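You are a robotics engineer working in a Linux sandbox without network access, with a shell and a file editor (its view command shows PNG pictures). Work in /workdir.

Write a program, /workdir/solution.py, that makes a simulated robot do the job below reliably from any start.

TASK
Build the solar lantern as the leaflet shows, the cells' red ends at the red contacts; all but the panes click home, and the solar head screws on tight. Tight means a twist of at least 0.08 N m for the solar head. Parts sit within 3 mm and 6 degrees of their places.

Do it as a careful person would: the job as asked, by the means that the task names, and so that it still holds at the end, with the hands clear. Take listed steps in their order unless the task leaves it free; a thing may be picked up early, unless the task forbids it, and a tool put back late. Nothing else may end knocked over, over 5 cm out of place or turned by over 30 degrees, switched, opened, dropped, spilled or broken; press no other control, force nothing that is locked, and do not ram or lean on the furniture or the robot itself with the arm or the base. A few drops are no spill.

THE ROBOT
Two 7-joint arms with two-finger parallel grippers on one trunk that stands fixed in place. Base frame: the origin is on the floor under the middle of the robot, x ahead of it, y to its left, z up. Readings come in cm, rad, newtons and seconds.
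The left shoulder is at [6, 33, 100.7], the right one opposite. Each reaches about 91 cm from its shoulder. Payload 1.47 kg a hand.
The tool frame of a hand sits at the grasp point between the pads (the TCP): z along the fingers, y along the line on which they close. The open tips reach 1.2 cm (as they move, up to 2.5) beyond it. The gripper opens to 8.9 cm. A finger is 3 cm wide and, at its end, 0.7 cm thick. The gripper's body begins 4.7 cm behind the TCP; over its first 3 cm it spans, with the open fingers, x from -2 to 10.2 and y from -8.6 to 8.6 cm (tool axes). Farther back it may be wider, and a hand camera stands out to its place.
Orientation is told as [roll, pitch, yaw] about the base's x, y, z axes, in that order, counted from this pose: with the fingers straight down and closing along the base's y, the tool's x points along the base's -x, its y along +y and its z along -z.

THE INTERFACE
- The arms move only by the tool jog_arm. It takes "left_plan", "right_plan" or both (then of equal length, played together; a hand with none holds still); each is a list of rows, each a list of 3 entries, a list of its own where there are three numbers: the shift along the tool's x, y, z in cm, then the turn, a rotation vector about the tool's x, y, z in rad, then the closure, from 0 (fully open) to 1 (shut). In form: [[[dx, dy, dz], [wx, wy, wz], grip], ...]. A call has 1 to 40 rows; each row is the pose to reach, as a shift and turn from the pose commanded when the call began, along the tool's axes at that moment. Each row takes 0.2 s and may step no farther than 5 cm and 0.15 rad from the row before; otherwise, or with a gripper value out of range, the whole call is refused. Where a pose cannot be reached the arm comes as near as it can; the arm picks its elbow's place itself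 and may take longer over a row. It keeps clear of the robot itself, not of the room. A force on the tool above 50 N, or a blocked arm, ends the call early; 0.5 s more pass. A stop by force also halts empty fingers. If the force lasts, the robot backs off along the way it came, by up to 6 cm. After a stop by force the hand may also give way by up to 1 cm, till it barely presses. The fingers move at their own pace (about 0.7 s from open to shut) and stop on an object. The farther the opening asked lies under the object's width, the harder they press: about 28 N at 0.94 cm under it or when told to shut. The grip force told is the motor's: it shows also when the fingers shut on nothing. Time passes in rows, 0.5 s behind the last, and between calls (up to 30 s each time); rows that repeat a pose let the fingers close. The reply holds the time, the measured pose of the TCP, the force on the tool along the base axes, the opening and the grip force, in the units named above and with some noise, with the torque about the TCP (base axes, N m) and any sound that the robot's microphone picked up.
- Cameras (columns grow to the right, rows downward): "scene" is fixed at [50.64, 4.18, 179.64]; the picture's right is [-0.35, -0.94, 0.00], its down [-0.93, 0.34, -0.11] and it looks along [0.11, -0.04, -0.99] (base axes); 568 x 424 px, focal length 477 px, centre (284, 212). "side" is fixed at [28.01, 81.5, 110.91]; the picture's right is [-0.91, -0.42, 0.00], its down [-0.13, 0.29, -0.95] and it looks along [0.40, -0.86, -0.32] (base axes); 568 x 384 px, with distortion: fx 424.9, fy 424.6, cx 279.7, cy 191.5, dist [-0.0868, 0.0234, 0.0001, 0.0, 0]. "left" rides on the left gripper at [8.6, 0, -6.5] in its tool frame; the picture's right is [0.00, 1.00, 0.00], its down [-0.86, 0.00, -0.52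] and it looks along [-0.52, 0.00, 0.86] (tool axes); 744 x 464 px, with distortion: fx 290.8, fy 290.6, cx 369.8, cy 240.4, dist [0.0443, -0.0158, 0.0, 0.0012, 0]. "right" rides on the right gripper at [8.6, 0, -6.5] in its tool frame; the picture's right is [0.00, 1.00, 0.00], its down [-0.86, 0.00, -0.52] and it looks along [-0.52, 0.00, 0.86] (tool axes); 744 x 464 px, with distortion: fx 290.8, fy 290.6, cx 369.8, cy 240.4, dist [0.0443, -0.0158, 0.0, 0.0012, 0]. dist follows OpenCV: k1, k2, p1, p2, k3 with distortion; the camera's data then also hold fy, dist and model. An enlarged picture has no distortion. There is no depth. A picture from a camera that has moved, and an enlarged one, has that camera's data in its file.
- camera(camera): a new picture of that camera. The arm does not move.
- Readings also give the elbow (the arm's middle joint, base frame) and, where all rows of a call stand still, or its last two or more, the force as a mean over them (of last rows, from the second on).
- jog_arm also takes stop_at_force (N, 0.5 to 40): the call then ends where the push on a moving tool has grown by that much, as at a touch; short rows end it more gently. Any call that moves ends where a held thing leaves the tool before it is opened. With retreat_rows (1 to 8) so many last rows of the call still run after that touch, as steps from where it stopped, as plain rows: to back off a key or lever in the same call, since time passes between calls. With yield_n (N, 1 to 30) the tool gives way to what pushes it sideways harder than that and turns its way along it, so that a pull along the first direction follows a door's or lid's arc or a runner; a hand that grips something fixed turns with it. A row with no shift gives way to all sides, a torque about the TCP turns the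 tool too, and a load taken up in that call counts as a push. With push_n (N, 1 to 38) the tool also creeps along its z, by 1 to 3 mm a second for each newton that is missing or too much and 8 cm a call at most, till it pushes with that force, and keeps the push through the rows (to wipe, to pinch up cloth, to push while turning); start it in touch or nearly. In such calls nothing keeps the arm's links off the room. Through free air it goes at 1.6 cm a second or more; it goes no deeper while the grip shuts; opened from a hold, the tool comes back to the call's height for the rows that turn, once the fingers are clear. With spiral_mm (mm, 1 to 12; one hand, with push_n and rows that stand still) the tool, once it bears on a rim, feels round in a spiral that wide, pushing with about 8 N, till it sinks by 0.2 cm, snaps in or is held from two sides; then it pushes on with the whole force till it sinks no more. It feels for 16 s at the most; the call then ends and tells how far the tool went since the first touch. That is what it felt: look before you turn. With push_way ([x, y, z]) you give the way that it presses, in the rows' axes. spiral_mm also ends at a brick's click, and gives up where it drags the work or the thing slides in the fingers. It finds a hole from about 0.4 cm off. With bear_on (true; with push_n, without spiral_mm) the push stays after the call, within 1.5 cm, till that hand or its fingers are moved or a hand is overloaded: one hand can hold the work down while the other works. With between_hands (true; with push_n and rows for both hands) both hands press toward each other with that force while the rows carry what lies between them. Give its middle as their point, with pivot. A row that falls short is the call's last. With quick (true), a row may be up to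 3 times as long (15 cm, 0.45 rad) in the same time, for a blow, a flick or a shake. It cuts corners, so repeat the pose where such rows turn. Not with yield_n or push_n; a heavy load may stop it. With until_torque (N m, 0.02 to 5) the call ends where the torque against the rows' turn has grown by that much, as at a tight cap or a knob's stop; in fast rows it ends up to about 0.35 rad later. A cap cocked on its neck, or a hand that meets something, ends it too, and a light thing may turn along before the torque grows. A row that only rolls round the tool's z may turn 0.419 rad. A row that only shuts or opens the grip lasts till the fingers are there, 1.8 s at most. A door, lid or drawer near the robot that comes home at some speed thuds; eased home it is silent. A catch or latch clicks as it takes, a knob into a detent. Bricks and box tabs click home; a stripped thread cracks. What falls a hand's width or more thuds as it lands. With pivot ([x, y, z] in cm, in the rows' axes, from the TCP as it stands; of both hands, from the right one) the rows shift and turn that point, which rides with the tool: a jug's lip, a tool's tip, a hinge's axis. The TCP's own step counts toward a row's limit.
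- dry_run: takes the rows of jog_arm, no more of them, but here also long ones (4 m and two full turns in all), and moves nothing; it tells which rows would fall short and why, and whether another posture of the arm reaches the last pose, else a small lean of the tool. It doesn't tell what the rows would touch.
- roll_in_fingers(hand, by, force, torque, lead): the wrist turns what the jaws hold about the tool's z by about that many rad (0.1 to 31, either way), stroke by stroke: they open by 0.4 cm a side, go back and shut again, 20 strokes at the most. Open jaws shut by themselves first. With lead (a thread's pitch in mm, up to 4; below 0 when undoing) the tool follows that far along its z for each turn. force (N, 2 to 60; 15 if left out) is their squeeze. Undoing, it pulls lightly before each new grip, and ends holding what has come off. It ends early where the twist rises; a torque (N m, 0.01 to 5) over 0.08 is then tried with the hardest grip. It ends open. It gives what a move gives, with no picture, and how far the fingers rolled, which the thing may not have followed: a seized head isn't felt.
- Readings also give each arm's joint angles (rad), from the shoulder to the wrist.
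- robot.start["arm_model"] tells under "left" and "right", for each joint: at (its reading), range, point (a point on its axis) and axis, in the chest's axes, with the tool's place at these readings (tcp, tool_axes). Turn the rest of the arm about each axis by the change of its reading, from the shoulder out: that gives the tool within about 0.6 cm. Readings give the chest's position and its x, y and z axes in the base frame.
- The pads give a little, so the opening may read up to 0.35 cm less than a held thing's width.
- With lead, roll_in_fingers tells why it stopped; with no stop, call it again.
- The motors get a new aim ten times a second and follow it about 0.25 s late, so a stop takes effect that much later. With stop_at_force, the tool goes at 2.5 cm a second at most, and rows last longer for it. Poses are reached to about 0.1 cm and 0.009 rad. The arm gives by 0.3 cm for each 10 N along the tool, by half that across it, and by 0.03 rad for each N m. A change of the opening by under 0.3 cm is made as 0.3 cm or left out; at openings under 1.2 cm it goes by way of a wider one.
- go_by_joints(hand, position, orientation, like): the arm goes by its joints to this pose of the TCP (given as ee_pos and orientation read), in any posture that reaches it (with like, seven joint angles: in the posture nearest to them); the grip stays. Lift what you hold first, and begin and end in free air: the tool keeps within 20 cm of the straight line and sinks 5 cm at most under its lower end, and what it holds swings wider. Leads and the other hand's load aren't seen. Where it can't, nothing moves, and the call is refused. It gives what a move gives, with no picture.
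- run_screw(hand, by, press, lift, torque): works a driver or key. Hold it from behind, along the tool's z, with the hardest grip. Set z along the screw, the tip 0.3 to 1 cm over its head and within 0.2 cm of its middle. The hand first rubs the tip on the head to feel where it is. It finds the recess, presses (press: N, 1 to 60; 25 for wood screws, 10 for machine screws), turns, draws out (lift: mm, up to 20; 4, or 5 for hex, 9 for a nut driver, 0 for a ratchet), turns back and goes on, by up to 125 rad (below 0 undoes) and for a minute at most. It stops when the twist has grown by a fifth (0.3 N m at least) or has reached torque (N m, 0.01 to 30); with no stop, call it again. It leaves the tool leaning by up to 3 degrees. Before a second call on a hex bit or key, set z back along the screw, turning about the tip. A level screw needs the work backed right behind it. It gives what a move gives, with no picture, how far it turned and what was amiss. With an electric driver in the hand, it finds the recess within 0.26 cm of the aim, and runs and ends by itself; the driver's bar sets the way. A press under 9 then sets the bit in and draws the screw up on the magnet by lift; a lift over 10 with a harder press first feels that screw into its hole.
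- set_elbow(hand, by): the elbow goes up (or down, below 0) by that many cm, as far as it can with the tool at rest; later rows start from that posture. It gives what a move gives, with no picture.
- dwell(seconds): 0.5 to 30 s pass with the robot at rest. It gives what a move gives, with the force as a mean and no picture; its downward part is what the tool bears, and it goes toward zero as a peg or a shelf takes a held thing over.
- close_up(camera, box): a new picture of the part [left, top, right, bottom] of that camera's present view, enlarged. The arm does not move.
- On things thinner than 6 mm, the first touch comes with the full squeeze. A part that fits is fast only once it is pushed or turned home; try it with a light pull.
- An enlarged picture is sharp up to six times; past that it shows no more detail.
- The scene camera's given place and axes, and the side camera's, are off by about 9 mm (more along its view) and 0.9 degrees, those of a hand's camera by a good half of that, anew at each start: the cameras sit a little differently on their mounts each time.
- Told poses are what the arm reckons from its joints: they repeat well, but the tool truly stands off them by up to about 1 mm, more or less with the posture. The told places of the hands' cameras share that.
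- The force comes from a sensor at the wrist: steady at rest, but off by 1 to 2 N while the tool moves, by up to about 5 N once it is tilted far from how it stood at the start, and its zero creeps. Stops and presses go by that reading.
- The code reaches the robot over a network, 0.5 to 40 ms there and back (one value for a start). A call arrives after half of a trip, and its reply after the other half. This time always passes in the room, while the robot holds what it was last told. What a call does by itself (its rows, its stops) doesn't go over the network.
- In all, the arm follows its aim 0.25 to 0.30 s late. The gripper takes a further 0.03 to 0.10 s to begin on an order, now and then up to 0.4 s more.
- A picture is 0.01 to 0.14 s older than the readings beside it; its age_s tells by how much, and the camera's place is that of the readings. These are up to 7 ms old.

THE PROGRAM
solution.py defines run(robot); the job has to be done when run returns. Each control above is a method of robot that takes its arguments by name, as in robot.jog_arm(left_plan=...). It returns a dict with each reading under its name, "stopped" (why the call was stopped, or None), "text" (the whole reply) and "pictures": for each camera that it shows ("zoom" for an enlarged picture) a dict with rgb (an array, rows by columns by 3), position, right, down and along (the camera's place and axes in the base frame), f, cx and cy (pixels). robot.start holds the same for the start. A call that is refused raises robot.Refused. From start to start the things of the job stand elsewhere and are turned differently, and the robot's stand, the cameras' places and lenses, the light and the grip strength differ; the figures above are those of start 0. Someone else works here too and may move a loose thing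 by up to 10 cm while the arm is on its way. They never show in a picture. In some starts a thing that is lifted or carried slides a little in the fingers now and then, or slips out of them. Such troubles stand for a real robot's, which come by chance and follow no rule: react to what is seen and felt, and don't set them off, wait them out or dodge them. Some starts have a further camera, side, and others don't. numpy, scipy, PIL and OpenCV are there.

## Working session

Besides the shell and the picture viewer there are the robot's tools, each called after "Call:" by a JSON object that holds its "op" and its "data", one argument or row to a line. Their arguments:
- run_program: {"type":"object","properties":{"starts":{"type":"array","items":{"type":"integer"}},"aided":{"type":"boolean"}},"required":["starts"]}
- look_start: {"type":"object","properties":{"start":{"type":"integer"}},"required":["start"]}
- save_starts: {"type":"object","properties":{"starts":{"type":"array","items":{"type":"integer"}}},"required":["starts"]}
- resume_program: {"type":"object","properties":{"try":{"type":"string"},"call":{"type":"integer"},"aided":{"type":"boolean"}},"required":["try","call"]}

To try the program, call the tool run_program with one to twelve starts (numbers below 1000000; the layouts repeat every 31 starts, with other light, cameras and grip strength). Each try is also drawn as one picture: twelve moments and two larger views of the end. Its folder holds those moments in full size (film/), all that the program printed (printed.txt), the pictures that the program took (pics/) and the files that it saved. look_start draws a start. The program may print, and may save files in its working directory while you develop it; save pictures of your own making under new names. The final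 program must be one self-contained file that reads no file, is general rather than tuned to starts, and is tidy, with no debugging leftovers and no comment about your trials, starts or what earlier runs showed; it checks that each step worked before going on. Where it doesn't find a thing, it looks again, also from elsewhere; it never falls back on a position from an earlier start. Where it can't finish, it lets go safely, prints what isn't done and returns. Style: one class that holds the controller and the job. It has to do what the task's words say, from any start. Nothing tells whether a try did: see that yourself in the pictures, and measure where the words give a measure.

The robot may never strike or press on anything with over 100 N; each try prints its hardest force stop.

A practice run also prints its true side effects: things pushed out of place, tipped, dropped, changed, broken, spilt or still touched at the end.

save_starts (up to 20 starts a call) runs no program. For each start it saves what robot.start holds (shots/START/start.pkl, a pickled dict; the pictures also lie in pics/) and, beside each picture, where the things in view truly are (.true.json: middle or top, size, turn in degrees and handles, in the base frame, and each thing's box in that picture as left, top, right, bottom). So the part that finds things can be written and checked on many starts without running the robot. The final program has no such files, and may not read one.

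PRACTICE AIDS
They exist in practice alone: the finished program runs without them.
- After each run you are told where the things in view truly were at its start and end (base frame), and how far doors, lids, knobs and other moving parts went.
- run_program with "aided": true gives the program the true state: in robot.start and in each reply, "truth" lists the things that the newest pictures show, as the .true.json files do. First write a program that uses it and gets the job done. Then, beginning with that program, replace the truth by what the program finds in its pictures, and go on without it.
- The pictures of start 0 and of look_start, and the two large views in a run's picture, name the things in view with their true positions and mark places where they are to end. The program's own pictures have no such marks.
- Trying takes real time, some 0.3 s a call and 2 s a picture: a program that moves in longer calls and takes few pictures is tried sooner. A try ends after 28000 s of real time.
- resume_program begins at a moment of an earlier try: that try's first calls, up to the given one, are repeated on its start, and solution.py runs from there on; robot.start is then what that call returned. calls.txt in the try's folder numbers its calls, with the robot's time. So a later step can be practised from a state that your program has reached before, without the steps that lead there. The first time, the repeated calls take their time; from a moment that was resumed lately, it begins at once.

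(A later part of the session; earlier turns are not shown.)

```bash
cd /workdir && cat src/a_geom.py src/b_models.py
```

```text
"""Builds the solar lantern: cells, cover, candle, posts, panes, roof, solar head.

Lengths are in cm and angles in rad; a pose is a 4 x 4 matrix. Each part has a wire model that is
fitted to the edges in the hand cameras' pictures: before it is taken, while it is held and once it is in place.
"""
import contextlib
import dataclasses
import functools
import itertools
import math
import re
from types import SimpleNamespace

import cv2
import numpy as np
from scipy import ndimage, optimize, spatial
from scipy.spatial.transform import Rotation

PI = math.pi
CUBE = np.array(list(itertools.product((-1, 1), repeat=3)))


# ------------------------------------------------------------------ poses

def shift(x=0.0, y=0.0, z=0.0):
    pose = np.eye(4)
    pose[:3, 3] = x, y, z
    return pose


def turn(x=0.0, y=0.0, z=0.0):
    pose = np.eye(4)
    pose[:3, :3] = cv2.Rodrigues(np.array([x, y, z], float))[0]
    return pose


def step(six):
    """The pose of a shift and a rotation vector."""
    return shift(*six[:3]) @ turn(*six[3:])


def six_of(pose):
    return np.r_[pose[:3, 3], Rotation.from_matrix(pose[:3, :3]).as_rotvec()]


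def inverse(pose):
    return np.linalg.inv(pose)


def carry(pose, points):
    return np.asarray(points, float) @ pose[:3, :3].T + pose[:3, 3]


def heading(pose, axis=0):
    return math.atan2(pose[1, axis], pose[0, axis])


def lean(tool):
    """How far the tool is from pointing straight down."""
    return math.acos(np.clip(-tool[2, 2], -1, 1))


def wrap(angle, period=2 * PI):
    return (angle + period / 2) % period - period / 2


def unit(vectors):
    return vectors / np.maximum(np.linalg.norm(vectors, axis=-1, keepdims=True), 1e-9)


# ------------------------------------------------------------------ wire models

def block(rings, x=0.0, y=0.0):
    """Corners of a convex solid with rectangular rings (half x, half y, z) round (x, y)."""
    return np.array([(x + i * a, y + j * b, z) for a, b, z in rings for i, j in ((1, 1), (-1, 1), (-1, -1), (1, -1))])


def box(half_x, half_y, bottom, top, x=0.0, y=0.0):
    return block([(half_x, half_y, bottom), (half_x, half_y, top)], x, y)


def lathe(rings, sides=40):
    """Corners of a convex solid with round rings (radius, z)."""
    angles = np.arange(sides) * 2 * PI / sides
    return np.array([(r * math.cos(a), r * math.sin(a), z) for r, z in rings for a in angles])


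def planes_of(corners):
    planes = spatial.ConvexHull(corners).equations
    return planes[np.unique(planes.round(4) + 0.0, axis=0, return_index=True)[1]]


def inside(solids, points, margin=0.0):
    hit = np.zeros(len(points), bool)
    for planes in solids:
        hit |= (points @ planes[:, :3].T + planes[:, 3]).max(1) < margin
    return hit


def wire_model(solids, lines=(), clear=(), spacing=0.2):
    """Points along the edges of a union of convex solids, along lines drawn on it and round its clear solids.

    Each edge point is a row: place, direction, and the normals of the two faces that meet there.
    """
    hulls = [planes_of(corners) for corners in solids]

    def along(start, end, first, second):
        count = max(1, round(np.linalg.norm(end - start) / spacing))
        return [np.r_[start + (end - start) * (k + 0.5) / count, unit(end - start), first, second] for k in range(count)]

    rows = []
    for corners in [*solids, *clear]:
        planes = planes_of(corners)
        touching = np.abs(corners @ planes[:, :3].T + planes[:, 3]) < 1e-4
        for i, j in np.argwhere(np.triu(touching.T.astype(int) @ touching, 1) >= 2):
            ends = corners[touching[:, i] & touching[:, j]]
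            rows += along(ends[0], ends[-1], planes[i, :3], planes[j, :3])
    rows = np.array(rows)
    across = np.cross(rows[:, 3:6], rows[:, 6:9])
    filled = sum(inside(hulls, rows[:, :3] + 0.02 * (math.cos(a) * rows[:, 6:9] + math.sin(a) * across), 1e-5).astype(int)
                 for a in (np.arange(16) + 0.5) * PI / 8)
    rounded = (rows[:, 6:9] * rows[:, 9:12]).sum(1) > 0.985
    keep = (filled < 16) & ((filled != 8) | rounded)
    drawn = [row for loop in lines for a, b in zip(loop[:-1], loop[1:]) for row in along(a, b, np.zeros(3), np.zeros(3))]
    return SimpleNamespace(edges=np.vstack([rows[keep]] + drawn), rounded=np.r_[rounded[keep], np.zeros(len(drawn), bool)],
                           solids=hulls, pieces=list(solids), corners=np.vstack([*solids, *clear]))


def assembled(members):
    """One wire model of several, each with its pose."""
    edges = [np.hstack([carry(pose, model.edges[:, :3])] + [model.edges[:, k:k + 3] @ pose[:3, :3].T for k in (3, 6, 9)])
             for model, pose in members]
    return SimpleNamespace(edges=np.vstack(edges), rounded=np.concatenate([model.rounded for model, _ in members]),
                           solids=[planes @ inverse(pose) for model, pose in members for planes in model.solids],
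                           pieces=[carry(pose, piece) for model, pose in members for piece in model.pieces],
                           corners=np.vstack([carry(pose, model.corners) for model, pose in members]))


def closed(points):
    return np.vstack([points, points[:1]])


def hidden(solids, points, eye):
    """Which points lie behind the solids, seen from the eye."""
    covered = np.zeros(len(points), bool)
    start = points + 0.04 * unit(eye - points)
    for planes in solids:
        near = start @ planes[:, :3].T + planes[:, 3] + 0.004
        far = planes[:, :3] @ eye + planes[:, 3] + 0.004
        with np.errstate(divide='ignore', invalid='ignore'):
            crossing = near / (near - far)
        enters = np.where(near > 0, np.where(far > 0, 2.0, crossing), 0.0).max(1)
        leaves = np.where((near <= 0) & (far > 0), crossing, 1.0).min(1)
        covered |= enters < leaves
    return covered


# ------------------------------------------------------------------ fitting a model to a picture

def project(view, points):
    """Pixels and depths of points in the base frame."""
    local = carry(inverse(view.pose), points)
    depth = np.maximum(local[..., 2], 0.5)
    return view.centre + view.focal * local[..., :2] / depth[..., None], depth


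def on_level(view, pixels, z):
    """Where the rays through the pixels meet a level plane."""
    slopes = (np.asarray(pixels, float) - view.centre) / view.focal
    rays = np.concatenate([slopes, np.ones_like(slopes[..., :1])], -1) @ view.pose[:3, :3].T
    return view.pose[:3, 3] + rays * (z - view.pose[2, 3]) / np.minimum(rays[..., 2:], -1e-3)


def seen_edges(view, model, pose, blockers=()):
    """The edge points of the model that the picture shows; blockers are pairs of solids and their pose."""
    eye = carry(inverse(pose), view.pose[:3, 3])
    edges = model.edges
    first, second = (((eye - edges[:, :3]) * edges[:, k:k + 3]).sum(1) >= 0 for k in (6, 9))
    edges = edges[np.where(model.rounded, first != second, first | second)]
    pixels, depth = project(view, carry(pose, edges[:, :3]))
    edges = edges[(pixels > 3).all(1) & (pixels < np.array(view.image.shape[1::-1]) - 4).all(1) & (depth > 1)]
    for solids, place in [(model.solids, pose), *blockers]:
        back = inverse(place)
        edges = edges[~hidden(solids, carry(back @ pose, edges[:, :3]), carry(back, view.pose[:3, 3]))]
    return edges


def edge_profiles(view, edges, pose, reach):
    """For each edge point: the contrast across the edge, within reach pixels of it, how far a small step of the
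    model moves the edge there, and the pixels to a cm."""
    pixels, depth = project(view, carry(pose, edges[:, :3]))
    tangent = unit(project(view, carry(pose, edges[:, :3] + 0.01 * edges[:, 3:6]))[0] - pixels)
    normal = tangent[:, ::-1] * (1, -1)
    slopes = np.stack([((project(view, carry(pose @ step(e * 1e-4), edges[:, :3]))[0] - pixels) * normal).sum(1) / 1e-4
                       for e in np.eye(6)], 1)
    grid = (pixels[:, None] + np.arange(-reach - 1, reach + 2)[:, None] * normal[:, None]).astype(np.float32)
    colours = sum(cv2.remap(view.image, grid + (k * tangent[:, None]).astype(np.float32), None, cv2.INTER_LINEAR,
                            borderMode=cv2.BORDER_REPLICATE) for k in (-3, -1.5, 0, 1.5, 3)) / 5
    change = np.sqrt(((colours[:, 2:] - colours[:, :-2]) ** 2).mean(2))
    level = colours[:, 1:-1].mean(2)
    return change, 1.5 + 0.035 * level, slopes, view.focal / depth


def rough_fit(view, model, pose, spread, blockers=()):
    """The pose within the spread (a step in the model's axes) under whose edges the picture has most contrast."""
    spread = np.asarray(spread, float)
    trials = np.random.default_rng(0).uniform(-1, 1, (2500, 6))
    trials[0] = 0
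    for share in (1.0, 0.4, 0.16):
        edges = seen_edges(view, model, pose, blockers)
        if len(edges) < 12:
            break
        edges = edges[::1 + len(edges) // 500]
        slopes = edge_profiles(view, edges, pose, 1)[2]
        span = np.abs(slopes) @ spread * share
        reach = int(min(np.percentile(span, 90), 150)) + 3
        change, faint, slopes, _ = edge_profiles(view, edges, pose, reach)
        strength = change ** 2 / (change ** 2 + (1.5 * faint) ** 2)
        blur = max(1.0, np.median(span) / 14)
        strength = ndimage.gaussian_filter1d(ndimage.maximum_filter1d(strength, 2 * int(blur) - 1, axis=1), blur, axis=1)
        offsets = np.clip(np.rint(trials * spread * share @ slopes.T).astype(int) + reach, 0, 2 * reach)
        scores = strength[np.arange(len(edges)), offsets].mean(1)
        pose = pose @ step(trials[scores.argmax()] * spread * share)
    return pose


def edge_errors(view, edges, pose, tolerance):
    """How far (pixels) the picture's edge lies from each edge point, with weights, slopes and pixels to a cm."""
    scale = view.focal / project(view, carry(pose, edges[:, :3]))[1]
    width = np.maximum(tolerance * scale, 0.9)
    reach = int(2.5 * width.max()) + 2
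    change, faint, slopes, scale = edge_profiles(view, edges, pose, reach)
    left, middle, right = change[:, :-2], change[:, 1:-1], change[:, 2:]
    clear = middle ** 2 / (middle ** 2 + faint[:, 1:-1] ** 2)
    place = np.arange(1 - reach, reach) + 0.5 * (right - left) / np.maximum(2 * middle - left - right, 1e-3)
    merit = np.where((middle > left) & (middle >= right), clear ** 2 * np.exp(-0.5 * (place / width[:, None]) ** 2), 0)
    rows, best = np.arange(len(edges)), merit.argmax(1)
    return np.where(merit[rows, best] > 0, place[rows, best], 0), merit[rows, best], slopes, scale


def fine_fit(views, model, pose, prior, sigma, blockers=()):
    """Least squares on the edges in some pictures, with a prior pose and its sigmas in the model's axes.

    Gives the pose and the share of the model's visible edges that the pictures bear out.
    """
    stiffness = 1 / np.asarray(sigma, float) ** 2
    support = 0.0
    for k, tolerance in enumerate((0.1, 0.07, 0.05, 0.035, 0.025, 0.02, 0.02, 0.02)):
        if k % 3 == 0:
            shown = [seen_edges(view, model, pose, [*blockers, *view.blockers]) for view in views]
        parts = [edge_errors(view, edges, pose, tolerance) for view, edges in zip(views, shown) if len(edges)]
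        if sum(len(part[0]) for part in parts) < 12:
            return pose, 0.0
        errors, merit, slopes, scale = (np.concatenate(column) for column in zip(*parts))
        weights = merit / (1.5 ** 2 + (0.04 * scale) ** 2)
        normal = (slopes.T * weights) @ slopes + np.diag(stiffness)
        pose = pose @ step(np.linalg.solve(normal, (slopes.T * weights) @ errors + stiffness * six_of(inverse(pose) @ prior)))
        support = float((merit > 0.3).mean())
    return pose, support


def refit(views, model, pose, frame, spread, blockers=()):
    """The pose of a model that may have moved by the spread (a step in the frame's axes), and its support."""
    local = inverse(frame) @ pose
    model = assembled([(model, local)])
    near, near_support = fine_fit(views, model, frame, frame, spread, blockers)
    rough = rough_fit(views[-1], model, frame, spread, [*blockers, *views[-1].blockers])
    far, far_support = fine_fit(views, model, rough, frame, spread, blockers)
    return (far @ local, far_support) if far_support > near_support + 0.02 else (near @ local, near_support)


# ------------------------------------------------------------------ clearance

def cuboid(x, y, z):
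    """A box between the given limits, as the matrix that maps the cube from -1 to 1 onto it."""
    limits = np.array([x, y, z], float)
    return shift(*limits.mean(1)) @ np.diag([*np.ptp(limits, axis=1) / 2, 1])


def bounds(boxes):
    half = np.abs(boxes[..., :3, :3]).sum(-1)
    return boxes[..., :3, 3] - half, boxes[..., :3, 3] + half


def clearance(first, second, most=3.0):
    """The narrowest gap between two sets of boxes; below 0 where they overlap."""
    (low, high), (other_low, other_high) = bounds(first), bounds(second)
    i, j = np.nonzero((np.maximum(low[:, None] - other_high, other_low - high[:, None]) < most).all(2))
    if not len(i):
        return most
    sides = np.concatenate([first[i, :3, :3], second[j, :3, :3]], 2).transpose(0, 2, 1)
    ways = unit(np.concatenate([sides, np.cross(sides[:, :3, None], sides[:, None, 3:]).reshape(-1, 9, 3) + 1e-6], 1))
    apart = np.abs(ways @ (first[i, :3, 3:] - second[j, :3, 3:]))[..., 0] - np.abs(ways @ sides.transpose(0, 2, 1)).sum(2)
    return min(float(apart.max(1).min()), most)


def distance_from(boxes, spots):
    """How far each spot (x, y) is from the nearest of the boxes, seen from above."""
    nearest = np.full(len(spots), np.inf)
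    for each in boxes:
        sides = each[:2, :3]
        first = unit(sides[:, np.linalg.norm(sides, axis=0).argmax()])
        ways = np.array([first, first[::-1] * (1, -1)])
        beyond = np.abs((spots - each[:2, 3]) @ ways.T) - np.abs(ways @ sides).sum(1)
        nearest = np.minimum(nearest, np.linalg.norm(np.maximum(beyond, 0), axis=1))
    return nearest


# ------------------------------------------------------------------ the parts

DECK = 3.6
UPRIGHT = np.eye(4)
LYING = turn(y=PI / 2)


def base_model():
    """The base: its foot on z = 0, the red contacts on +x."""
    solids = [block([(6.4, 6.4, 0), (6.4, 6.4, 0.78), (5.68, 5.68, 1.24)]), box(3.83, 3.83, 0, 1.6)]
    for k in range(4):
        solids += [carry(turn(z=k * PI / 2), wall) for wall in (box(0.885, 4.05, 0, DECK, 4.715), box(0.225, 5.6, 0, DECK, 5.375))]
    for side in (1, -1):
        solids.append(box(0.205, 3.83, 1.6, 3.27, side * 3.625))
        for bay in (1.6, -1.6):
            solids.append(box(0.36, 0.66, 1.6, 2.8, side * 2.98, bay))
            solids += [box(0.19, 0.15, 1.6, 2.32, side * 2.1, bay + y) for y in (0.9, -0.9)]
    return wire_model(solids)


def post_model():
    """A tenon, and on it a core with four ribs that leave grooves for the panes."""
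    solids = [block([(0.36, 0.36, 0), (0.5, 0.5, 0.25), (0.5, 0.5, 1.6)]),
              block([(0.4, 0.4, 1.6), (0.4, 0.4, 11.78), (0.28, 0.28, 12.1)])]
    solids += [block([(0.295, 0.295, 1.6), (0.295, 0.295, 11.77), (0.16, 0.16, 12.09)], x, y)
               for x in (0.505, -0.505) for y in (0.505, -0.505)]
    return wire_model(solids)


def pane_model():
    """Dark bars in a clear sheet."""
    bars = [box(3.68, 0.17, low, high) for low, high in ((0.3, 0.8), (4.95, 5.25), (9.4, 9.9))] + [box(0.15, 0.17, 0.8, 9.4)]
    return wire_model(bars, clear=[block([(3.84, 0.15, 0), (4.1, 0.15, 0.26), (4.1, 0.15, 9.94), (3.84, 0.15, 10.2)])])


def fixture_model(half_x, half_y, height, slots, slot_size):
    """A wooden block with slots in its top."""
    return wire_model([box(half_x, half_y, 0, height)], [closed(block([(*slot_size, height + 0.002)], *slot[:2, 3])) for slot in slots])


def pinch(z, width, ways, deep, tilt, y=0.0, first=0.0, cost=0.0, floor=0.25, drop=0.0, slide=0.0):
    """A way to hold a part: the point between the pads and the part's width there.

    It can be taken in so many directions round its z, from the first on. The tips go deep past that point, but keep
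    floor over the table. At the seat the tool may lean by tilt, and it lets go drop over it.
    A smooth part may sink between the pads by slide and still be held.
    """
    return SimpleNamespace(point=(0, y, z), width=width, angles=first + np.arange(ways) * 2 * PI / ways, deep=deep, tilt=tilt,
                           cost=cost, floor=floor, drop=drop, slide=slide)


def describe(name, model, colour, turns, marks=(), rests=(UPRIGHT,), slots=(), **handling):
    """A kind of thing.

    It looks the same after so many turns about its z (0: it is round). marks are a colour and the solid that has it;
    rests are the ways that it lies on a table, the usual one first. A fixture holds parts in its slots. A part has
    pinches; it waits lead over its seat, and bears snap over it before it clicks home.
    """
    return SimpleNamespace(name=name, model=model, colour=colour, turns=turns, rests=rests, slots=slots,
                           box=cuboid(*np.c_[model.corners.min(0), model.corners.max(0)]),
                           marks=[(mark, planes_of(solid)) for mark, solid in marks], **handling)


BY_FACES = pinch(8.7, 0.34, 2, 1.4, 0.45, slide=2.4)
BY_EDGES = [pinch(z, 8.2, 2, 0.22, 1.6, first=PI / 2, cost=5, floor=-0.08, drop=4.0) for z in (1.0, 5.1, 9.2)]
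BASE = describe('base', base_model(), 'dark', 4, [('other', box(3.8, 3.8, 0, 4))],
                pinches=[pinch(2.9, 1.77, 2, 1.0, 0.8, y) for y in (4.715, -4.715)])
CELL = describe('cell', wire_model([lathe([(0.65, -2.5), (0.7, -2.45), (0.7, 2.35), (0.65, 2.4)])], lines=[closed(lathe([(0.702, 1.2)]))]),
                'green', 0, [('red', box(1, 1, 1.2, 3))], [LYING], pinches=[pinch(0, 1.4, 2, 0.42, 0.1)], lead=2.8, snap=0.5)
COVER = describe('battery cover', wire_model([block([(3.65, 3.65, 0), (3.75, 3.75, 0.1), (3.75, 3.75, 0.3)]),
                                              lathe([(1.1, 0.3), (1.1, 1.75), (0.95, 1.9)])]), 'white', 4,
                 pinches=[pinch(1.2, 2.2, 16, 0.65, 0.3)], lead=1.4, snap=0.25)
CANDLE = describe('candle', wire_model([lathe([(1.7, 0), (1.7, 4.8), (1.5, 5.0)]), lathe([(0.19, 5.0), (0.55, 5.7), (0.1, 7.1)])]),
                  'white', 0, [('warm', box(1, 1, 5.05, 8))], [LYING, UPRIGHT],
                  pinches=[pinch(3.0, 3.4, 32, 1.4, 0.85)] + [pinch(z, 3.4, 32, 0.7, 0.85, cost=3) for z in (1.2, 3.8)], lead=2.5, snap=1.0)
POST = describe('post', post_model(), 'dark', 4, rests=[LYING], lead=2.3, snap=0.7,
                pinches=[pinch(z, 1.6, 4, 1.2, 0.85, cost=10.6 - z) for z in (10.6, 8.0, 5.5, 3.0)] +
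                [pinch(12.0, 1.6, 4, 0.5, 0.85, cost=8), pinch(0.3, 1.0, 4, 0.5, -1, cost=9)])
PANE = describe('pane', pane_model(), 'dark', 2, rests=[turn(x=PI / 2)], pinches=[BY_FACES, *BY_EDGES], lead=13.2, snap=0)
ROOF = describe('roof', wire_model([block([(6, 6, 0), (6, 6, 1.25), (2.3, 2.3, 3.8)]), lathe([(2, 3.8), (2, 5.83), (1.85, 6)])]),
                'dark', 4, pinches=[pinch(5.0, 4.0, 12, 0.9, 0.2)], lead=1.9, snap=0.6)
HEAD = describe('solar head', wire_model([lathe([(2.7, 0), (2.7, 2), (2.5, 2.2)])]), 'warm', 0, [('blue', lathe([(1.9, 1.5), (1.9, 3)]))],
                [UPRIGHT, LYING], pinches=[pinch(1.2, 5.4, 16, 0.85, 0.0)], lead=2.7, snap=0.9)
REST = describe('cell rest', wire_model([box(3.6, 4.2, 0, 0.8)]), 'warm', 2, [('any', box(2.8, 3.1, 0, 1))])
POST_SLOTS = [shift(x, 0, 0.6) for x in (-7.2, -2.4, 2.4, 7.2)]
PANE_SLOTS = [shift(0, y, 0.5) for y in (-6.6, -2.2, 2.2, 6.6)]
HOLDER = describe('post holder', fixture_model(10, 2.8, 2.2, POST_SLOTS, (0.57, 0.57)), 'warm', 2, slots=POST_SLOTS, holds=POST)
RACK = describe('pane rack', fixture_model(5.45, 8.91, 2.57, PANE_SLOTS, (4.24, 0.22)), 'warm', 2, slots=PANE_SLOTS, holds=PANE)

PASSED = {'cell': ('base', 'cell'), 'candle': ('battery cover',), 'solar head': ('roof',)}
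STEPS = [(CELL, [shift(0, y, 2.3) @ LYING for y in (1.6, -1.6)]),
         (COVER, [shift(z=3.28)]),
         (CANDLE, [shift(z=3.58)]),
         (POST, [turn(z=k * PI / 2) @ shift(4.6, 4.6, 2.0) for k in range(4)]),
         (PANE, [turn(z=k * PI / 2) @ shift(0, 4.6, DECK) for k in range(4)]),
         (ROOF, [shift(z=13.1)]),
         (HEAD, [shift(z=17.9)])]
```

```bash
cd /workdir && cat src/b_robot.py src/e_plan.py
```

```text
# ------------------------------------------------------------------ the hand

HANDS = ('left', 'right')
OTHER = {'left': 'right', 'right': 'left'}
DOWN = np.diag([-1.0, 1.0, -1.0, 1.0])
MOUNT = shift(8.64, 0, -6.5) @ turn(y=-0.5434) @ turn(z=PI / 2)
PARK = {hand: shift(37, y, 113) @ turn(z=PI) @ DOWN for hand, y in zip(HANDS, (45, -34))}
WORKSPACE = ((28, -55), (98, 52))
TILTS = (0, 0.1, -0.1, 0.2, -0.2, 0.3, -0.3, 0.45, -0.45, 0.6, -0.6, 0.785, -0.785)
WIDEST = 8.88
HOVER = 4.0
RELEASE = 0.6
CARRYING_PACE = 1.8
ATTEMPTS = 8
NUDGED = (0.6, 0.6, 0.08, 0.003, 0.003, 0.06)
TURNED = (1.0, 1.0, 0.05, 0.002, 0.002, 0.45)


def rows_for(change, pace):
    """How many rows a shift and turn takes, at pace cm a row."""
    return max(np.linalg.norm(change[:3]) / pace, np.linalg.norm(change[3:]) / 0.1, 1e-6)


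def eased(rows):
    """The shares of a way that so many rows reach, with half a step at either end."""
    count = math.ceil(rows)
    return np.r_[np.arange(count) + 0.5, count] / count


def tip_depth(opening):
    """How far the finger tips reach beyond the TCP."""
    return math.sqrt(5.5 ** 2 - (opening / 2 - 0.9) ** 2) - 2.955


def finger_solids(opening, margin):
    """The fingers as the hand's camera sees them."""
    tip, inner = tip_depth(opening), opening / 2
    solids = []
    for side in (1, -1):
        solids += [box(1.6 + margin, 0.36 + margin / 2, tip - 4.0, tip + margin, 0, side * (inner + 0.36 + margin / 2)),
                   box(0.8 + margin, 0.35 + margin, tip - 4.0, tip - 0.8 + margin, 0, side * (inner + 1.05)),
                   box(1.5 + margin, 1.5 + margin, tip - 8.0, tip - 3.9 + margin, 0, side * (inner + 1.5))]
    return solids


@functools.lru_cache(64)
def hand_boxes(opening):
    """Boxes round the fingers, their links, the gripper's body, its camera and the last joint."""
    tip, inner = tip_depth(opening), opening / 2
    fingers = [cuboid((-half, half), (side * inner, side * (inner + thick)), (tip - far, tip - near)) for side in (1, -1)
               for half, thick, near, far in ((1.6, 0.72, 0, 4), (0.8, 1.4, 0.8, 4), (1.5, 2.4, 3.7, 5.2), (1.5, 3.5, 5.2, 6.4),
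                                              (1.5, 4.4, 6.4, 10))]
    return np.array(fingers + [cuboid((-2.4, 2.9), (-5, 5), (-12, -4.6)), cuboid((-5.5, 0), (-3.5, 3.5), (-12, -8.2)),
                               cuboid((7, 10.8), (-1.5, 1.5), (-10, -6.2)), cuboid((2.9, 8), (-1, 1), (-14, -8.5)),
                               cuboid((-4.7, 4.7), (-4.7, 6.2), (-30, -12))])


def limb(start, end, axis, sideways):
    """A box round a link of the arm, which reaches sideways along its joint's axis."""
    along = unit(end - start - axis * (axis @ (end - start)))
    frame = shift(*start)
    frame[:3, :3] = np.c_[along, axis, np.cross(along, axis)]
    return frame @ cuboid((-4.5, np.linalg.norm(end - start) + 4.5), (-sideways, 5), (-4.5, 4.5))


def tool_frame(point, closing, toward):
    """The pose at a point that closes along one direction and points as nearly as it can along another."""
    along, frame = unit(toward - closing * (closing @ toward)), shift(*point)
    frame[:3, :3] = np.c_[np.cross(closing, along), closing, along]
    return frame


def grips(kind, pose, table):
    """The tool's poses, in the part's frame, that hold a part which lies so; each with its pinch.

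    Tilted fingers are set off to keep their lower corner from the table; for a head on its rim, the corner that will be lower once it lies flat.
    A pane that lies propped up may also be taken square to its face.
    """
    down = -pose[2, :3]
    offset = -1.6 if kind is HEAD and abs(pose[2, 2]) < 0.5 else 1.6
    for hold in kind.pinches:
        for angle, tilt in itertools.product(hold.angles, TILTS[:1] if hold.drop else TILTS):
            closing = turn(z=angle)[:3, 1]
            slope = abs(closing @ down)
            room = carry(pose, hold.point)[2] - table - hold.floor - slope * (hold.width / 2 + 1.1) * (not hold.drop)
            room = room if kind in (POST, PANE, CANDLE) else min(room, hold.deep)
            if slope < 0.4 and room > 0.2:
                deep = min(hold.deep, room)
                share = min(1.0, room / (deep * math.cos(tilt) + 1.6 * abs(math.sin(tilt))))
                yield (tool_frame(hold.point, closing, down) @ turn(y=tilt) @
                       shift(offset * (1 - share) * np.sign(tilt), 0, share * deep - tip_depth(hold.width))), hold
            if hold.drop and 0.7 < abs(down[1]) < 0.998:
                yield tool_frame(hold.point, closing, down * (0, 1, 0)) @ shift(z=hold.deep - tip_depth(hold.width)), hold

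    # -------------------------------------------------------------- planning

    def strain(self, hand, pose, rise, opening, obstacles):
        """How awkward it is to come straight down to a pose from that high; infinite where it is out of reach or blocked."""
        cost = 6 * lean(pose) ** 2 + 0.01 * abs(pose[1, 3] - self.shoulder(hand)[1])
        boxes = pose @ hand_boxes(opening)
        if bounds(boxes)[0][:, 2].min() < self.table - 0.2 or clearance(boxes, obstacles, 0.2) < 0.12:
            return math.inf
        for height in (0, rise):
            angles = self.posture(hand, shift(z=height) @ pose)
            gap = -1 if angles is None else clearance(self.body(hand, angles, opening)[1], obstacles)
            if gap < 0.12:
                return math.inf
            near_limits = np.maximum([0.9 - angles[3], 0.5 - angles[5], abs(angles[6]) - 2.6], 0).sum()
            cost += 0.6 * max(0, 1.2 - gap) + 2 * near_limits + 0.03 * angles[6] ** 2
        return cost

    def plan(self, thing, pose, targets, seated, known=None):
        """The easiest hand and grip that take a thing from a pose to one of the targets: its seats, or places on the table.

        known keeps the strains that have been worked out for this thing in the present scene.
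        """
        kind, members, best, known = thing.kind, self.carried_by(thing), None, {} if known is None else known
        passed = [other for other in self.lantern() if other.kind.name in PASSED.get(kind.name, ())]
        lift, under = (max(kind.lead, HOVER), passed) if self.in_lantern(thing, pose) else (HOVER, [thing.home] * (kind is CELL))
        around = {(hand, placing): self.obstacles(hand, members + (passed * seated if placing else under))
                  for hand in HANDS for placing in (False, True)}
        held = thing is self.load and pose is thing.pose

        def strain(hand, tool, rise, opening, placing):
            key = hand, (tool.round(1) + 0.0).tobytes(), rise, opening
            if key not in known:
                known[key] = self.strain(hand, tool, rise, min(opening, WIDEST), around[hand, placing])
            return known[key]

        def least_cost(choice):
            return choice[1].cost + 6 * lean(pose @ choice[0]) ** 2

        choices = [(inverse(thing.grip), thing.hold)] if held else sorted(grips(kind, pose, self.table), key=least_cost)
        for (grip, hold), hand in itertools.product(choices, [self.active] if held else HANDS):
            bound = best.cost if best else math.inf
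            if least_cost((grip, hold)) > bound:
                break
            lead, tilt, drop = (kind.lead, hold.tilt, hold.drop) if seated else (HOVER, 0.95, 0)
            options = [target for target in targets if lean(target @ grip) < tilt + 0.06]
            first, slack = min(((hold.cost + strain(hand, pose @ grip, lift, hold.width + slack, False) + 0.6 / slack, slack)
                                for slack in (1.4, 0.7) if options and not held), default=(0, 0))
            for target in options if first < bound else ():
                cost = first + strain(hand, shift(z=drop) @ target @ grip, lead - drop, hold.width + RELEASE, True) + 0.1 * (hand != self.active)
                if cost < (best.cost if best else math.inf):
                    best = SimpleNamespace(cost=cost, thing=thing, hand=hand, grip=grip, hold=hold, slack=slack, lift=lift, target=target)
        return best

    def first_plan(self, things, seats):
        """A plan that takes one of the things straight to the first of the seats (lists of poses) for which there is one."""
        return next((plan for poses in seats for thing in things if (plan := self.plan(thing, thing.pose, poses, True))), None)

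    def seats(self, kind, seat):
        """The poses, all alike to look at, in which a part fills its seat."""
        count = 1 if kind is CELL else kind.turns or 16
        ends = [UPRIGHT, shift(z=10.2) @ turn(y=PI)] if kind is PANE else [UPRIGHT]
        return [self.base.pose @ seat @ end @ turn(z=2 * PI * k / count) for end in ends for k in range(count)]

    def table_spots(self):
        """A grid of spots on the table, how far each is from the front edge, and how far from each shoulder."""
        spots = np.mgrid[30:80:1.0, -32:41:1.0].reshape(2, -1).T
        inland = (spots - self.front[:2, 3]) @ self.front[:2, 0]
        return spots, inland, {hand: np.linalg.norm(spots - self.shoulder(hand)[:2], axis=1) for hand in HANDS}

    def building_site(self):
        """Poses for the base that both arms reach from above, and the small parts that lie in the way there."""
        small = [thing for thing in self.things if thing.kind in (COVER, CANDLE, HEAD) and thing.seat is None]
        fixed = np.array(self.room + self.boxes([*small, *self.lantern()]))
        tall = [box for box in fixed if bounds(box)[1][2] > self.table + 8]
        spots, inland, reach = self.table_spots()
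        away = np.linalg.norm(spots - self.base.pose[:2, 3], axis=1)
        awkward = np.maximum(reach['right'] - 60, 0) + np.maximum(reach['left'] - 65, 0)
        if awkward[away.argmin()] < 2:
            return [], []
        cost = (awkward + 0.03 * away + 0.25 * np.maximum(14 - inland, 0) + 0.25 * np.maximum(14 - distance_from(tall, spots), 0) +
                sum(1.5 * (distance_from([thing.pose @ thing.kind.box], spots) < 8.5) for thing in small))
        yaw = heading(self.base.pose)
        for k in np.argsort(np.where(inland > 8.5, cost, np.inf))[:600]:
            poses = [shift(*spots[k], self.table) @ turn(z=yaw - wrap(yaw, PI / 2) + n * PI / 2) for n in range(4)]
            outline = poses[0][None] @ BASE.box
            if clearance(outline, fixed) > 1.2:
                return poses, [thing for thing in small if clearance(outline, thing.pose[None] @ thing.kind.box) < 1.2]
        return [], []

    def free_places(self, thing, rest, keep_clear=()):
        """Lists of poses in which a thing may be laid aside to rest so, one list for each spot, the roomiest and handiest first."""
        lie = resting(thing.kind, rest)
        radius = np.linalg.norm(carry(lie, thing.kind.model.corners)[:, :2], axis=1).max()
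        boxes = [*self.room, *self.boxes([thing]), *keep_clear]
        spots, inland, reach = self.table_spots()
        gap = distance_from(boxes, spots) - radius
        tall = distance_from([box for box in boxes if bounds(box)[1][2] > self.table + 8], spots)
        cost = (0.03 * np.linalg.norm(spots - thing.pose[:2, 3], axis=1) + 0.5 * np.maximum(3 - gap, 0) + 0.2 * np.maximum(13 - tall, 0) +
                0.2 * np.maximum(radius + 4 - inland, 0) + 0.3 * np.maximum(np.minimum(*reach.values()) - 62, 0))
        cost[(gap < 0.8) | (inland < radius + 1.5)] = np.inf
        for _ in range(15):
            k = cost.argmin()
            if cost[k] == np.inf:
                return
            cost[np.linalg.norm(spots - spots[k], axis=1) < 4] = np.inf
            yield [shift(*spots[k], self.table) @ turn(z=n * PI / 4) @ lie for n in range(8)]

    def onto_rim(self, head):
        """A plan that stands the head on its rim, best so that it can be laid flat from there; None if there is none."""
        known, plans = {}, []
        for poses in itertools.islice(self.free_places(head, LYING), 6):
            flat = [shift(*(poses[0] @ HEAD.box)[:2, 3], self.table) @ turn(z=n * PI / 4) for n in range(8)]
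            for pose in poses:
                if plan := self.plan(head, head.pose, [pose @ turn(z=n * PI / 4) for n in range(8)], False, known):
                    onward = self.plan(head, plan.target, flat, False, known)
                    plan.cost += onward.cost if onward else 100
                    plans.append(plan)
        return min(plans, key=lambda plan: plan.cost, default=None)

    def detour(self, thing, seats=None, keep_clear=()):
        """A plan that lays a thing aside; with seats, so that it can go into one of them from there. None if there is none."""
        known = {}
        for poses in self.free_places(thing, UPRIGHT if thing is self.load and thing.hold is BY_FACES else thing.kind.rests[0], keep_clear):
            if seats is None and thing.kind is CANDLE:
                poses = [pose for pose in poses if pose[0, 2] < -0.5]
            plans = [plan for pose in poses if (plan := self.plan(thing, thing.pose, [pose], False, known))]
            for plan in plans if seats is not None else ():
                onward = self.plan(thing, plan.target, seats, True, known)
                plan.cost += 3 * onward.cost if onward else math.inf
            if any(plan.cost < math.inf for plan in plans):
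                return min(plans, key=lambda plan: plan.cost)
        return None
```

```bash
cd /workdir && cat src/f_job.py
```

```text
    # -------------------------------------------------------------- handling

    def outline(self, *things):
        return np.vstack([carry(thing.pose @ thing.kind.box, CUBE) for thing in things])

    def pick(self, plan):
        hand, thing, width = plan.hand, plan.thing, plan.hold.width
        if thing is self.load:
            return
        expected = thing.pose
        self.fingers(hand, width + plan.slack)
        self.travel(hand, shift(z=HOVER) @ thing.pose @ plan.grip)
        subject = thing.home if thing.stowed and thing.kind is PANE else thing
        sway, height = 0.05 if subject.kind is POST else 0.002, 0.3 if thing.kind is CELL else 0.04
        spread = [0.3, 0.3, 0.1, 0.03, 0.03, 0.08] if thing.askew else [0.8, 0.8, height, sway, sway, 0.15]
        self.confirm(self.look(hand, self.outline(subject), 1.5), subject, spread)
        if np.linalg.norm((thing.pose - expected)[:3, 3]) > 1.2:
            raise Mishap(f'the {thing.kind.name} has been moved')
        goal = thing.pose @ plan.grip
        self.move(hand, shift(z=HOVER - 0.8) @ goal)
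        if thing.kind is CELL and thing.pose[2, 3] > self.table + 0.95:
            self.glide(hand, shift(z=0.5) @ goal, 0.5, stop_at_force=5)
            self.glide(hand, shift(z=-0.4) @ goal, 0.12, stop_at_force=2.5)
        else:
            self.glide(hand, goal, 0.5, stop_at_force=5)
        if self.tool(hand)[2, 3] > goal[2, 3] + (0.5 if thing.askew else 0.3):
            raise Mishap(f'the fingers met something over the {thing.kind.name}')
        self.fingers(hand, 0)
        if not self.pinches(width):
            self.fingers(hand, max(width + plan.slack, self.opening(hand) + RELEASE))
            self.lost = thing
            raise Mishap(f'the {thing.kind.name} is not between the pads')
        missed = six_of(inverse(self.tool(hand)) @ goal) * (1, 0, 1, 0, 1, 0)
        missed[1] = np.median(self.pad_offsets[hand][-5:])
        self.load, thing.grip, thing.hold = thing, step(missed) @ inverse(plan.grip), plan.hold
        thing.stowed = thing.askew = False
        gripped = self.opening(hand)
        self.rise(hand, plan.lift)
        self.check_grip(slipping=plan.hold is BY_FACES and self.opening(hand) < gripped - 0.02)

    def let_go(self, hand):
        thing = self.load
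        self.update(thing, self.tool(hand) @ thing.grip)
        self.fingers(hand, max(thing.hold.width, self.opening(hand)) + RELEASE)
        self.load = None
        tips = bounds(self.tool(hand) @ hand_boxes(thing.hold.width))[0][:, 2].min()
        self.rise(hand, max(HOVER, self.outline(thing)[:, 2].max() + 1 - tips))

    def put_down(self):
        """Lowers the part straight down till it bears, and lets go of it."""
        hand = self.active
        self.glide(hand, shift(z=self.table + 1 - self.tool(hand)[2, 3]) @ self.tool(hand), 0.5, stop_at_force=6)
        self.let_go(hand)

    def set_down(self, plan):
        hand, thing = plan.hand, plan.thing
        self.travel(hand, shift(z=HOVER) @ plan.target @ inverse(thing.grip))
        self.confirm_load([self.look_at_load()])
        goal = plan.target @ inverse(thing.grip)
        self.move(hand, shift(z=1.5) @ goal, 0.5, stop_at_force=5)
        self.glide(hand, shift(z=-0.4) @ goal, 0.2, stop_at_force=3)
        self.let_go(hand)
        self.update(thing, plan.target)
        self.confirm(self.look(hand, self.outline(thing), 1.5), thing, [0.8, 0.8, 0.1, 0.005, 0.005, 0.15])

    def align(self, hand, seat):
        """Brings the part right over its seat, by pictures that show both; gives the tool's pose with the part seated."""
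        thing = self.load
        for _ in range(4):
            views = [self.look_at_load(self.base)]
            if not thing.hold.drop and self.shows_lantern(views[0]):
                self.confirm(views[0], self.base, NUDGED)
            self.confirm_load(views + (self.side_views(thing) if thing.kind is PANE else []))
            target = self.base.pose @ seat
            if not thing.kind.turns:
                target = target @ turn(z=heading(inverse(target) @ thing.pose))
            goal = target @ inverse(thing.grip)
            error = six_of(inverse(shift(z=thing.kind.lead) @ target) @ thing.pose)
            self.note(f'align {thing.kind.name}', error)
            if np.linalg.norm((target - thing.pose)[:2, 3]) < 0.08 and np.linalg.norm(error[3:]) < 0.02:
                break
            self.move(hand, shift(z=thing.kind.lead) @ goal)
        return goal

    def press(self, hand, force, **options):
        down = self.tool(hand)[2, :3] * -1
        return self.jog(hand, [np.zeros(6)] * 6, push_n=force, push_way=down.tolist(), **options)

    def lower(self, hand, goal, feel):
        """Lowers the part till it bears, feeling round for the way in if asked; tells whether it has entered its seat."""
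        kind, drop = self.load.kind, self.load.hold.drop
        entered = 3.0 if kind is PANE else kind.snap + 0.25

        def height():
            return self.tool(hand)[2, 3] - goal[2, 3] - drop

        self.glide(hand, shift(z=-0.2 - height()) @ self.tool(hand), 0.3, stop_at_force=4)
        self.note(f'touch {kind.name}', (self.tool(hand) - goal)[:3, 3])
        self.check_grip()
        if kind is PANE and entered < height() < 8.8 - drop:
            self.glide(hand, shift(z=-0.2 - height()) @ self.tool(hand), 0.3, stop_at_force=10, yield_n=2)
            self.note(f'push {kind.name}', (self.tool(hand) - goal)[:3, 3])
        elif kind is not PANE and feel and height() > entered:
            self.press(hand, 8, spiral_mm=3)
            self.note(f'spiral {kind.name}', (self.tool(hand) - goal)[:3, 3])
        return height() < entered

    def click_home(self, hand):
        """Pushes the part home, ever harder till it has been heard to click; tells whether it did."""
        for force in (20, 30, 36):
            self.press(hand, force)
            self.note('press', force, self.tool(hand)[:3, 3], self.heard)
            if 'snap' in self.heard:
                return True
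        return False

    def roll(self, hand, angle, **options):
        """Turns the head in the fingers; gives how far they rolled, and whether the twist rose to the torque asked for."""
        text = self.call('roll_in_fingers', hand=hand, by=angle, lead=math.copysign(4, angle), force=30, **options)['text']
        self.closure[hand] = 1 - self.opening(hand) / WIDEST
        return sum(map(float, re.findall(r'rolled: (-?[\d.]+)', text))), 'rose to the torque' in text

    def screw_tight(self, hand):
        """Turns the head on till the twist is well over what counts as tight; takes it off again if it binds within its first turn."""
        rolled, tight = self.roll(hand, 14, torque=0.15)
        if tight and rolled > 2 * PI:
            return True
        self.roll(hand, -14)
        self.fingers(hand, 0)
        return False

    def insert(self, plan):
        hand, thing, kind = plan.hand, plan.thing, plan.thing.kind
        thing.aim = inverse(self.base.pose) @ plan.target
        self.travel(hand, shift(z=kind.lead) @ plan.target @ inverse(thing.grip))
        for attempt, aside in enumerate((0, 0, 0.15, -0.15)):
            goal = self.align(hand, thing.aim @ shift(y=aside * (kind is PANE)))
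            if kind is HEAD and lean(goal) > 0.06:
                raise Mishap(f'the {kind.name} has tilted in the fingers')
            self.heard = ''
            if self.lower(hand, goal, kind is CELL or attempt > 0):
                if kind is PANE or (self.screw_tight(hand) if kind is HEAD else self.click_home(hand)):
                    break
            self.rise(hand, goal[2, 3] + kind.lead - self.tool(hand)[2, 3])
        else:
            raise Mishap(f'the {kind.name} does not go in')
        self.let_go(hand)
        self.check_seated(hand, thing)
        thing.seat = thing.aim

    def check_seated(self, hand, thing):
        """Looks how the lantern stands now, and whether a part that gave no click is all the way in."""
        thing.pose = self.base.pose @ thing.aim
        view = self.look(hand, self.outline(thing, self.base), 0.8)
        lantern = self.fit(view, self.base, TURNED if thing.kind is HEAD else NUDGED)
        if lantern is not None:
            self.update(self.base, lantern)
        thing.pose = self.base.pose @ thing.aim
        if 'snap' not in self.heard:
            view = next(iter(self.side_views(thing)), view) if thing.kind is PANE else view
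            play = 0.8 if thing.kind is HEAD else 0.002
            seen = self.fit(view, thing, [play, play, 1.0, 0.001, 0.001, 0.001])
            self.note(f'placed {thing.kind.name}', seen is not None and six_of(inverse(thing.pose) @ seen))
            if seen is None:
                self.lost = thing
                raise Mishap(f'the {thing.kind.name} is not in its seat')
            if (seen - thing.pose)[2, 3] > 0.3:
                thing.pose, thing.askew = seen, True
                raise Mishap(f'the {thing.kind.name} stands too high')

    # -------------------------------------------------------------- the job

    def lay_aside(self, thing, keep_clear=()):
        plan = self.detour(thing, keep_clear=keep_clear)
        if plan is None:
            raise Mishap(f'the {thing.kind.name} cannot be laid aside')
        self.pick(plan)
        self.set_down(plan)

    def prepare_site(self):
        if self.load and self.load is not self.base:
            self.lay_aside(self.load)
        poses, in_the_way = self.building_site()
        for thing in in_the_way:
            self.lay_aside(thing, [poses[0] @ BASE.box])
        if poses:
            plan = self.plan(self.base, self.base.pose, poses, False)
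            if plan is None:
                raise Mishap('the base is out of reach')
            self.pick(plan)
            self.set_down(plan)

    def right_head(self, head):
        """Lays a head that has fallen over back on its open side, by way of its rim: one grip tips it by a quarter turn at most."""
        for _ in range(3):
            if head.pose[2, 2] < 0.5 and (plan := self.detour(head) or self.onto_rim(head)):
                self.pick(plan)
                self.set_down(plan)

    def fit_part(self, kind, seats):
        """Builds in one part of a kind, on the farthest free seat that it can be taken to, by way of the table if need be.

        A part in the hand goes first, then one that has fallen on the lantern, then one that has left its fixture.
        """
        filled = [thing.seat for thing in self.lantern() if thing.kind is kind]
        free = [seat for seat in seats if all(np.linalg.norm((seat - other)[:2, 3]) > 1 for other in filled)]
        free = [self.seats(kind, seat) for seat in sorted(free, key=lambda seat: -(self.base.pose @ seat)[0, 3])]
        loose = sorted((thing for thing in self.things if thing.kind is kind and thing.seat is None), key=lambda thing: -thing.pose[1, 3])
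        loose = [self.load] if self.load else [thing for thing in loose if self.in_lantern(thing, thing.pose)] or loose
        if kind is HEAD:
            self.right_head(loose[0])
        for group in ([thing for thing in loose if thing.stowed == stowed] for stowed in (False, True)):
            plan = self.first_plan(group, free)
            if plan is None and group and (aside := self.detour(group[0], sum(free, []))):
                self.pick(aside)
                self.set_down(aside)
                plan = self.first_plan(group[:1], free)
            if plan:
                self.pick(plan)
                return self.insert(plan)
        raise Mishap(f'the {kind.name} lies so that it cannot be taken to its place')

    def recover(self, attempt):
        """After a mishap: lifts the hand clear, sees whether it still holds its part, and finds what has gone astray."""
        if self.active and self.tool(self.active)[2, 3] < self.table + 25:
            self.rise(self.active, 3)
        if self.load:
            with contextlib.suppress(Mishap):
                self.confirm_load([self.look_at_load()])
        if self.lost:
            self.seek(self.lost)
            self.lost = None
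        elif attempt > 1 and not self.unknown:
            self.review()

    def persist(self, action, *arguments):
        """Does a step of the job, recovering from mishaps and beginning it anew a few times."""
        for attempt in range(ATTEMPTS):
            try:
                if attempt:
                    self.recover(attempt)
                return action(*arguments)
            except Mishap as mishap:
                self.note('MISHAP', self.reply['clock'], mishap)
                if attempt == ATTEMPTS - 1:
                    raise

    def note(self, *a): pass

    def withdraw(self):
        """Lays down what the hand still holds, and takes both hands clear."""
        if self.load:
            with contextlib.suppress(Mishap):
                self.lay_aside(self.load)
        if self.load:
            self.put_down()
        for hand in HANDS:
            try:
                self.park(hand)
            except Mishap:
                self.glide(hand, shift(z=8) @ self.tool(hand))

    def build(self):
        """Does the whole job, or as much of it as can be done, and says what is left."""
        left = [kind for kind, seats in STEPS for _ in seats]
        try:
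            self.persist(self.survey)
            self.persist(self.feel_table)
            self.persist(self.prepare_site)
            for kind, seats in STEPS:
                for _ in seats:
                    self.persist(self.fit_part, kind, seats)
                    left.remove(kind)
            print('The lantern is built.')
        except Exception as trouble:
            print(f'Stopped: {trouble}. Not built in: {", ".join(kind.name for kind in left)}.')
        with contextlib.suppress(Mishap):
            self.withdraw()
```

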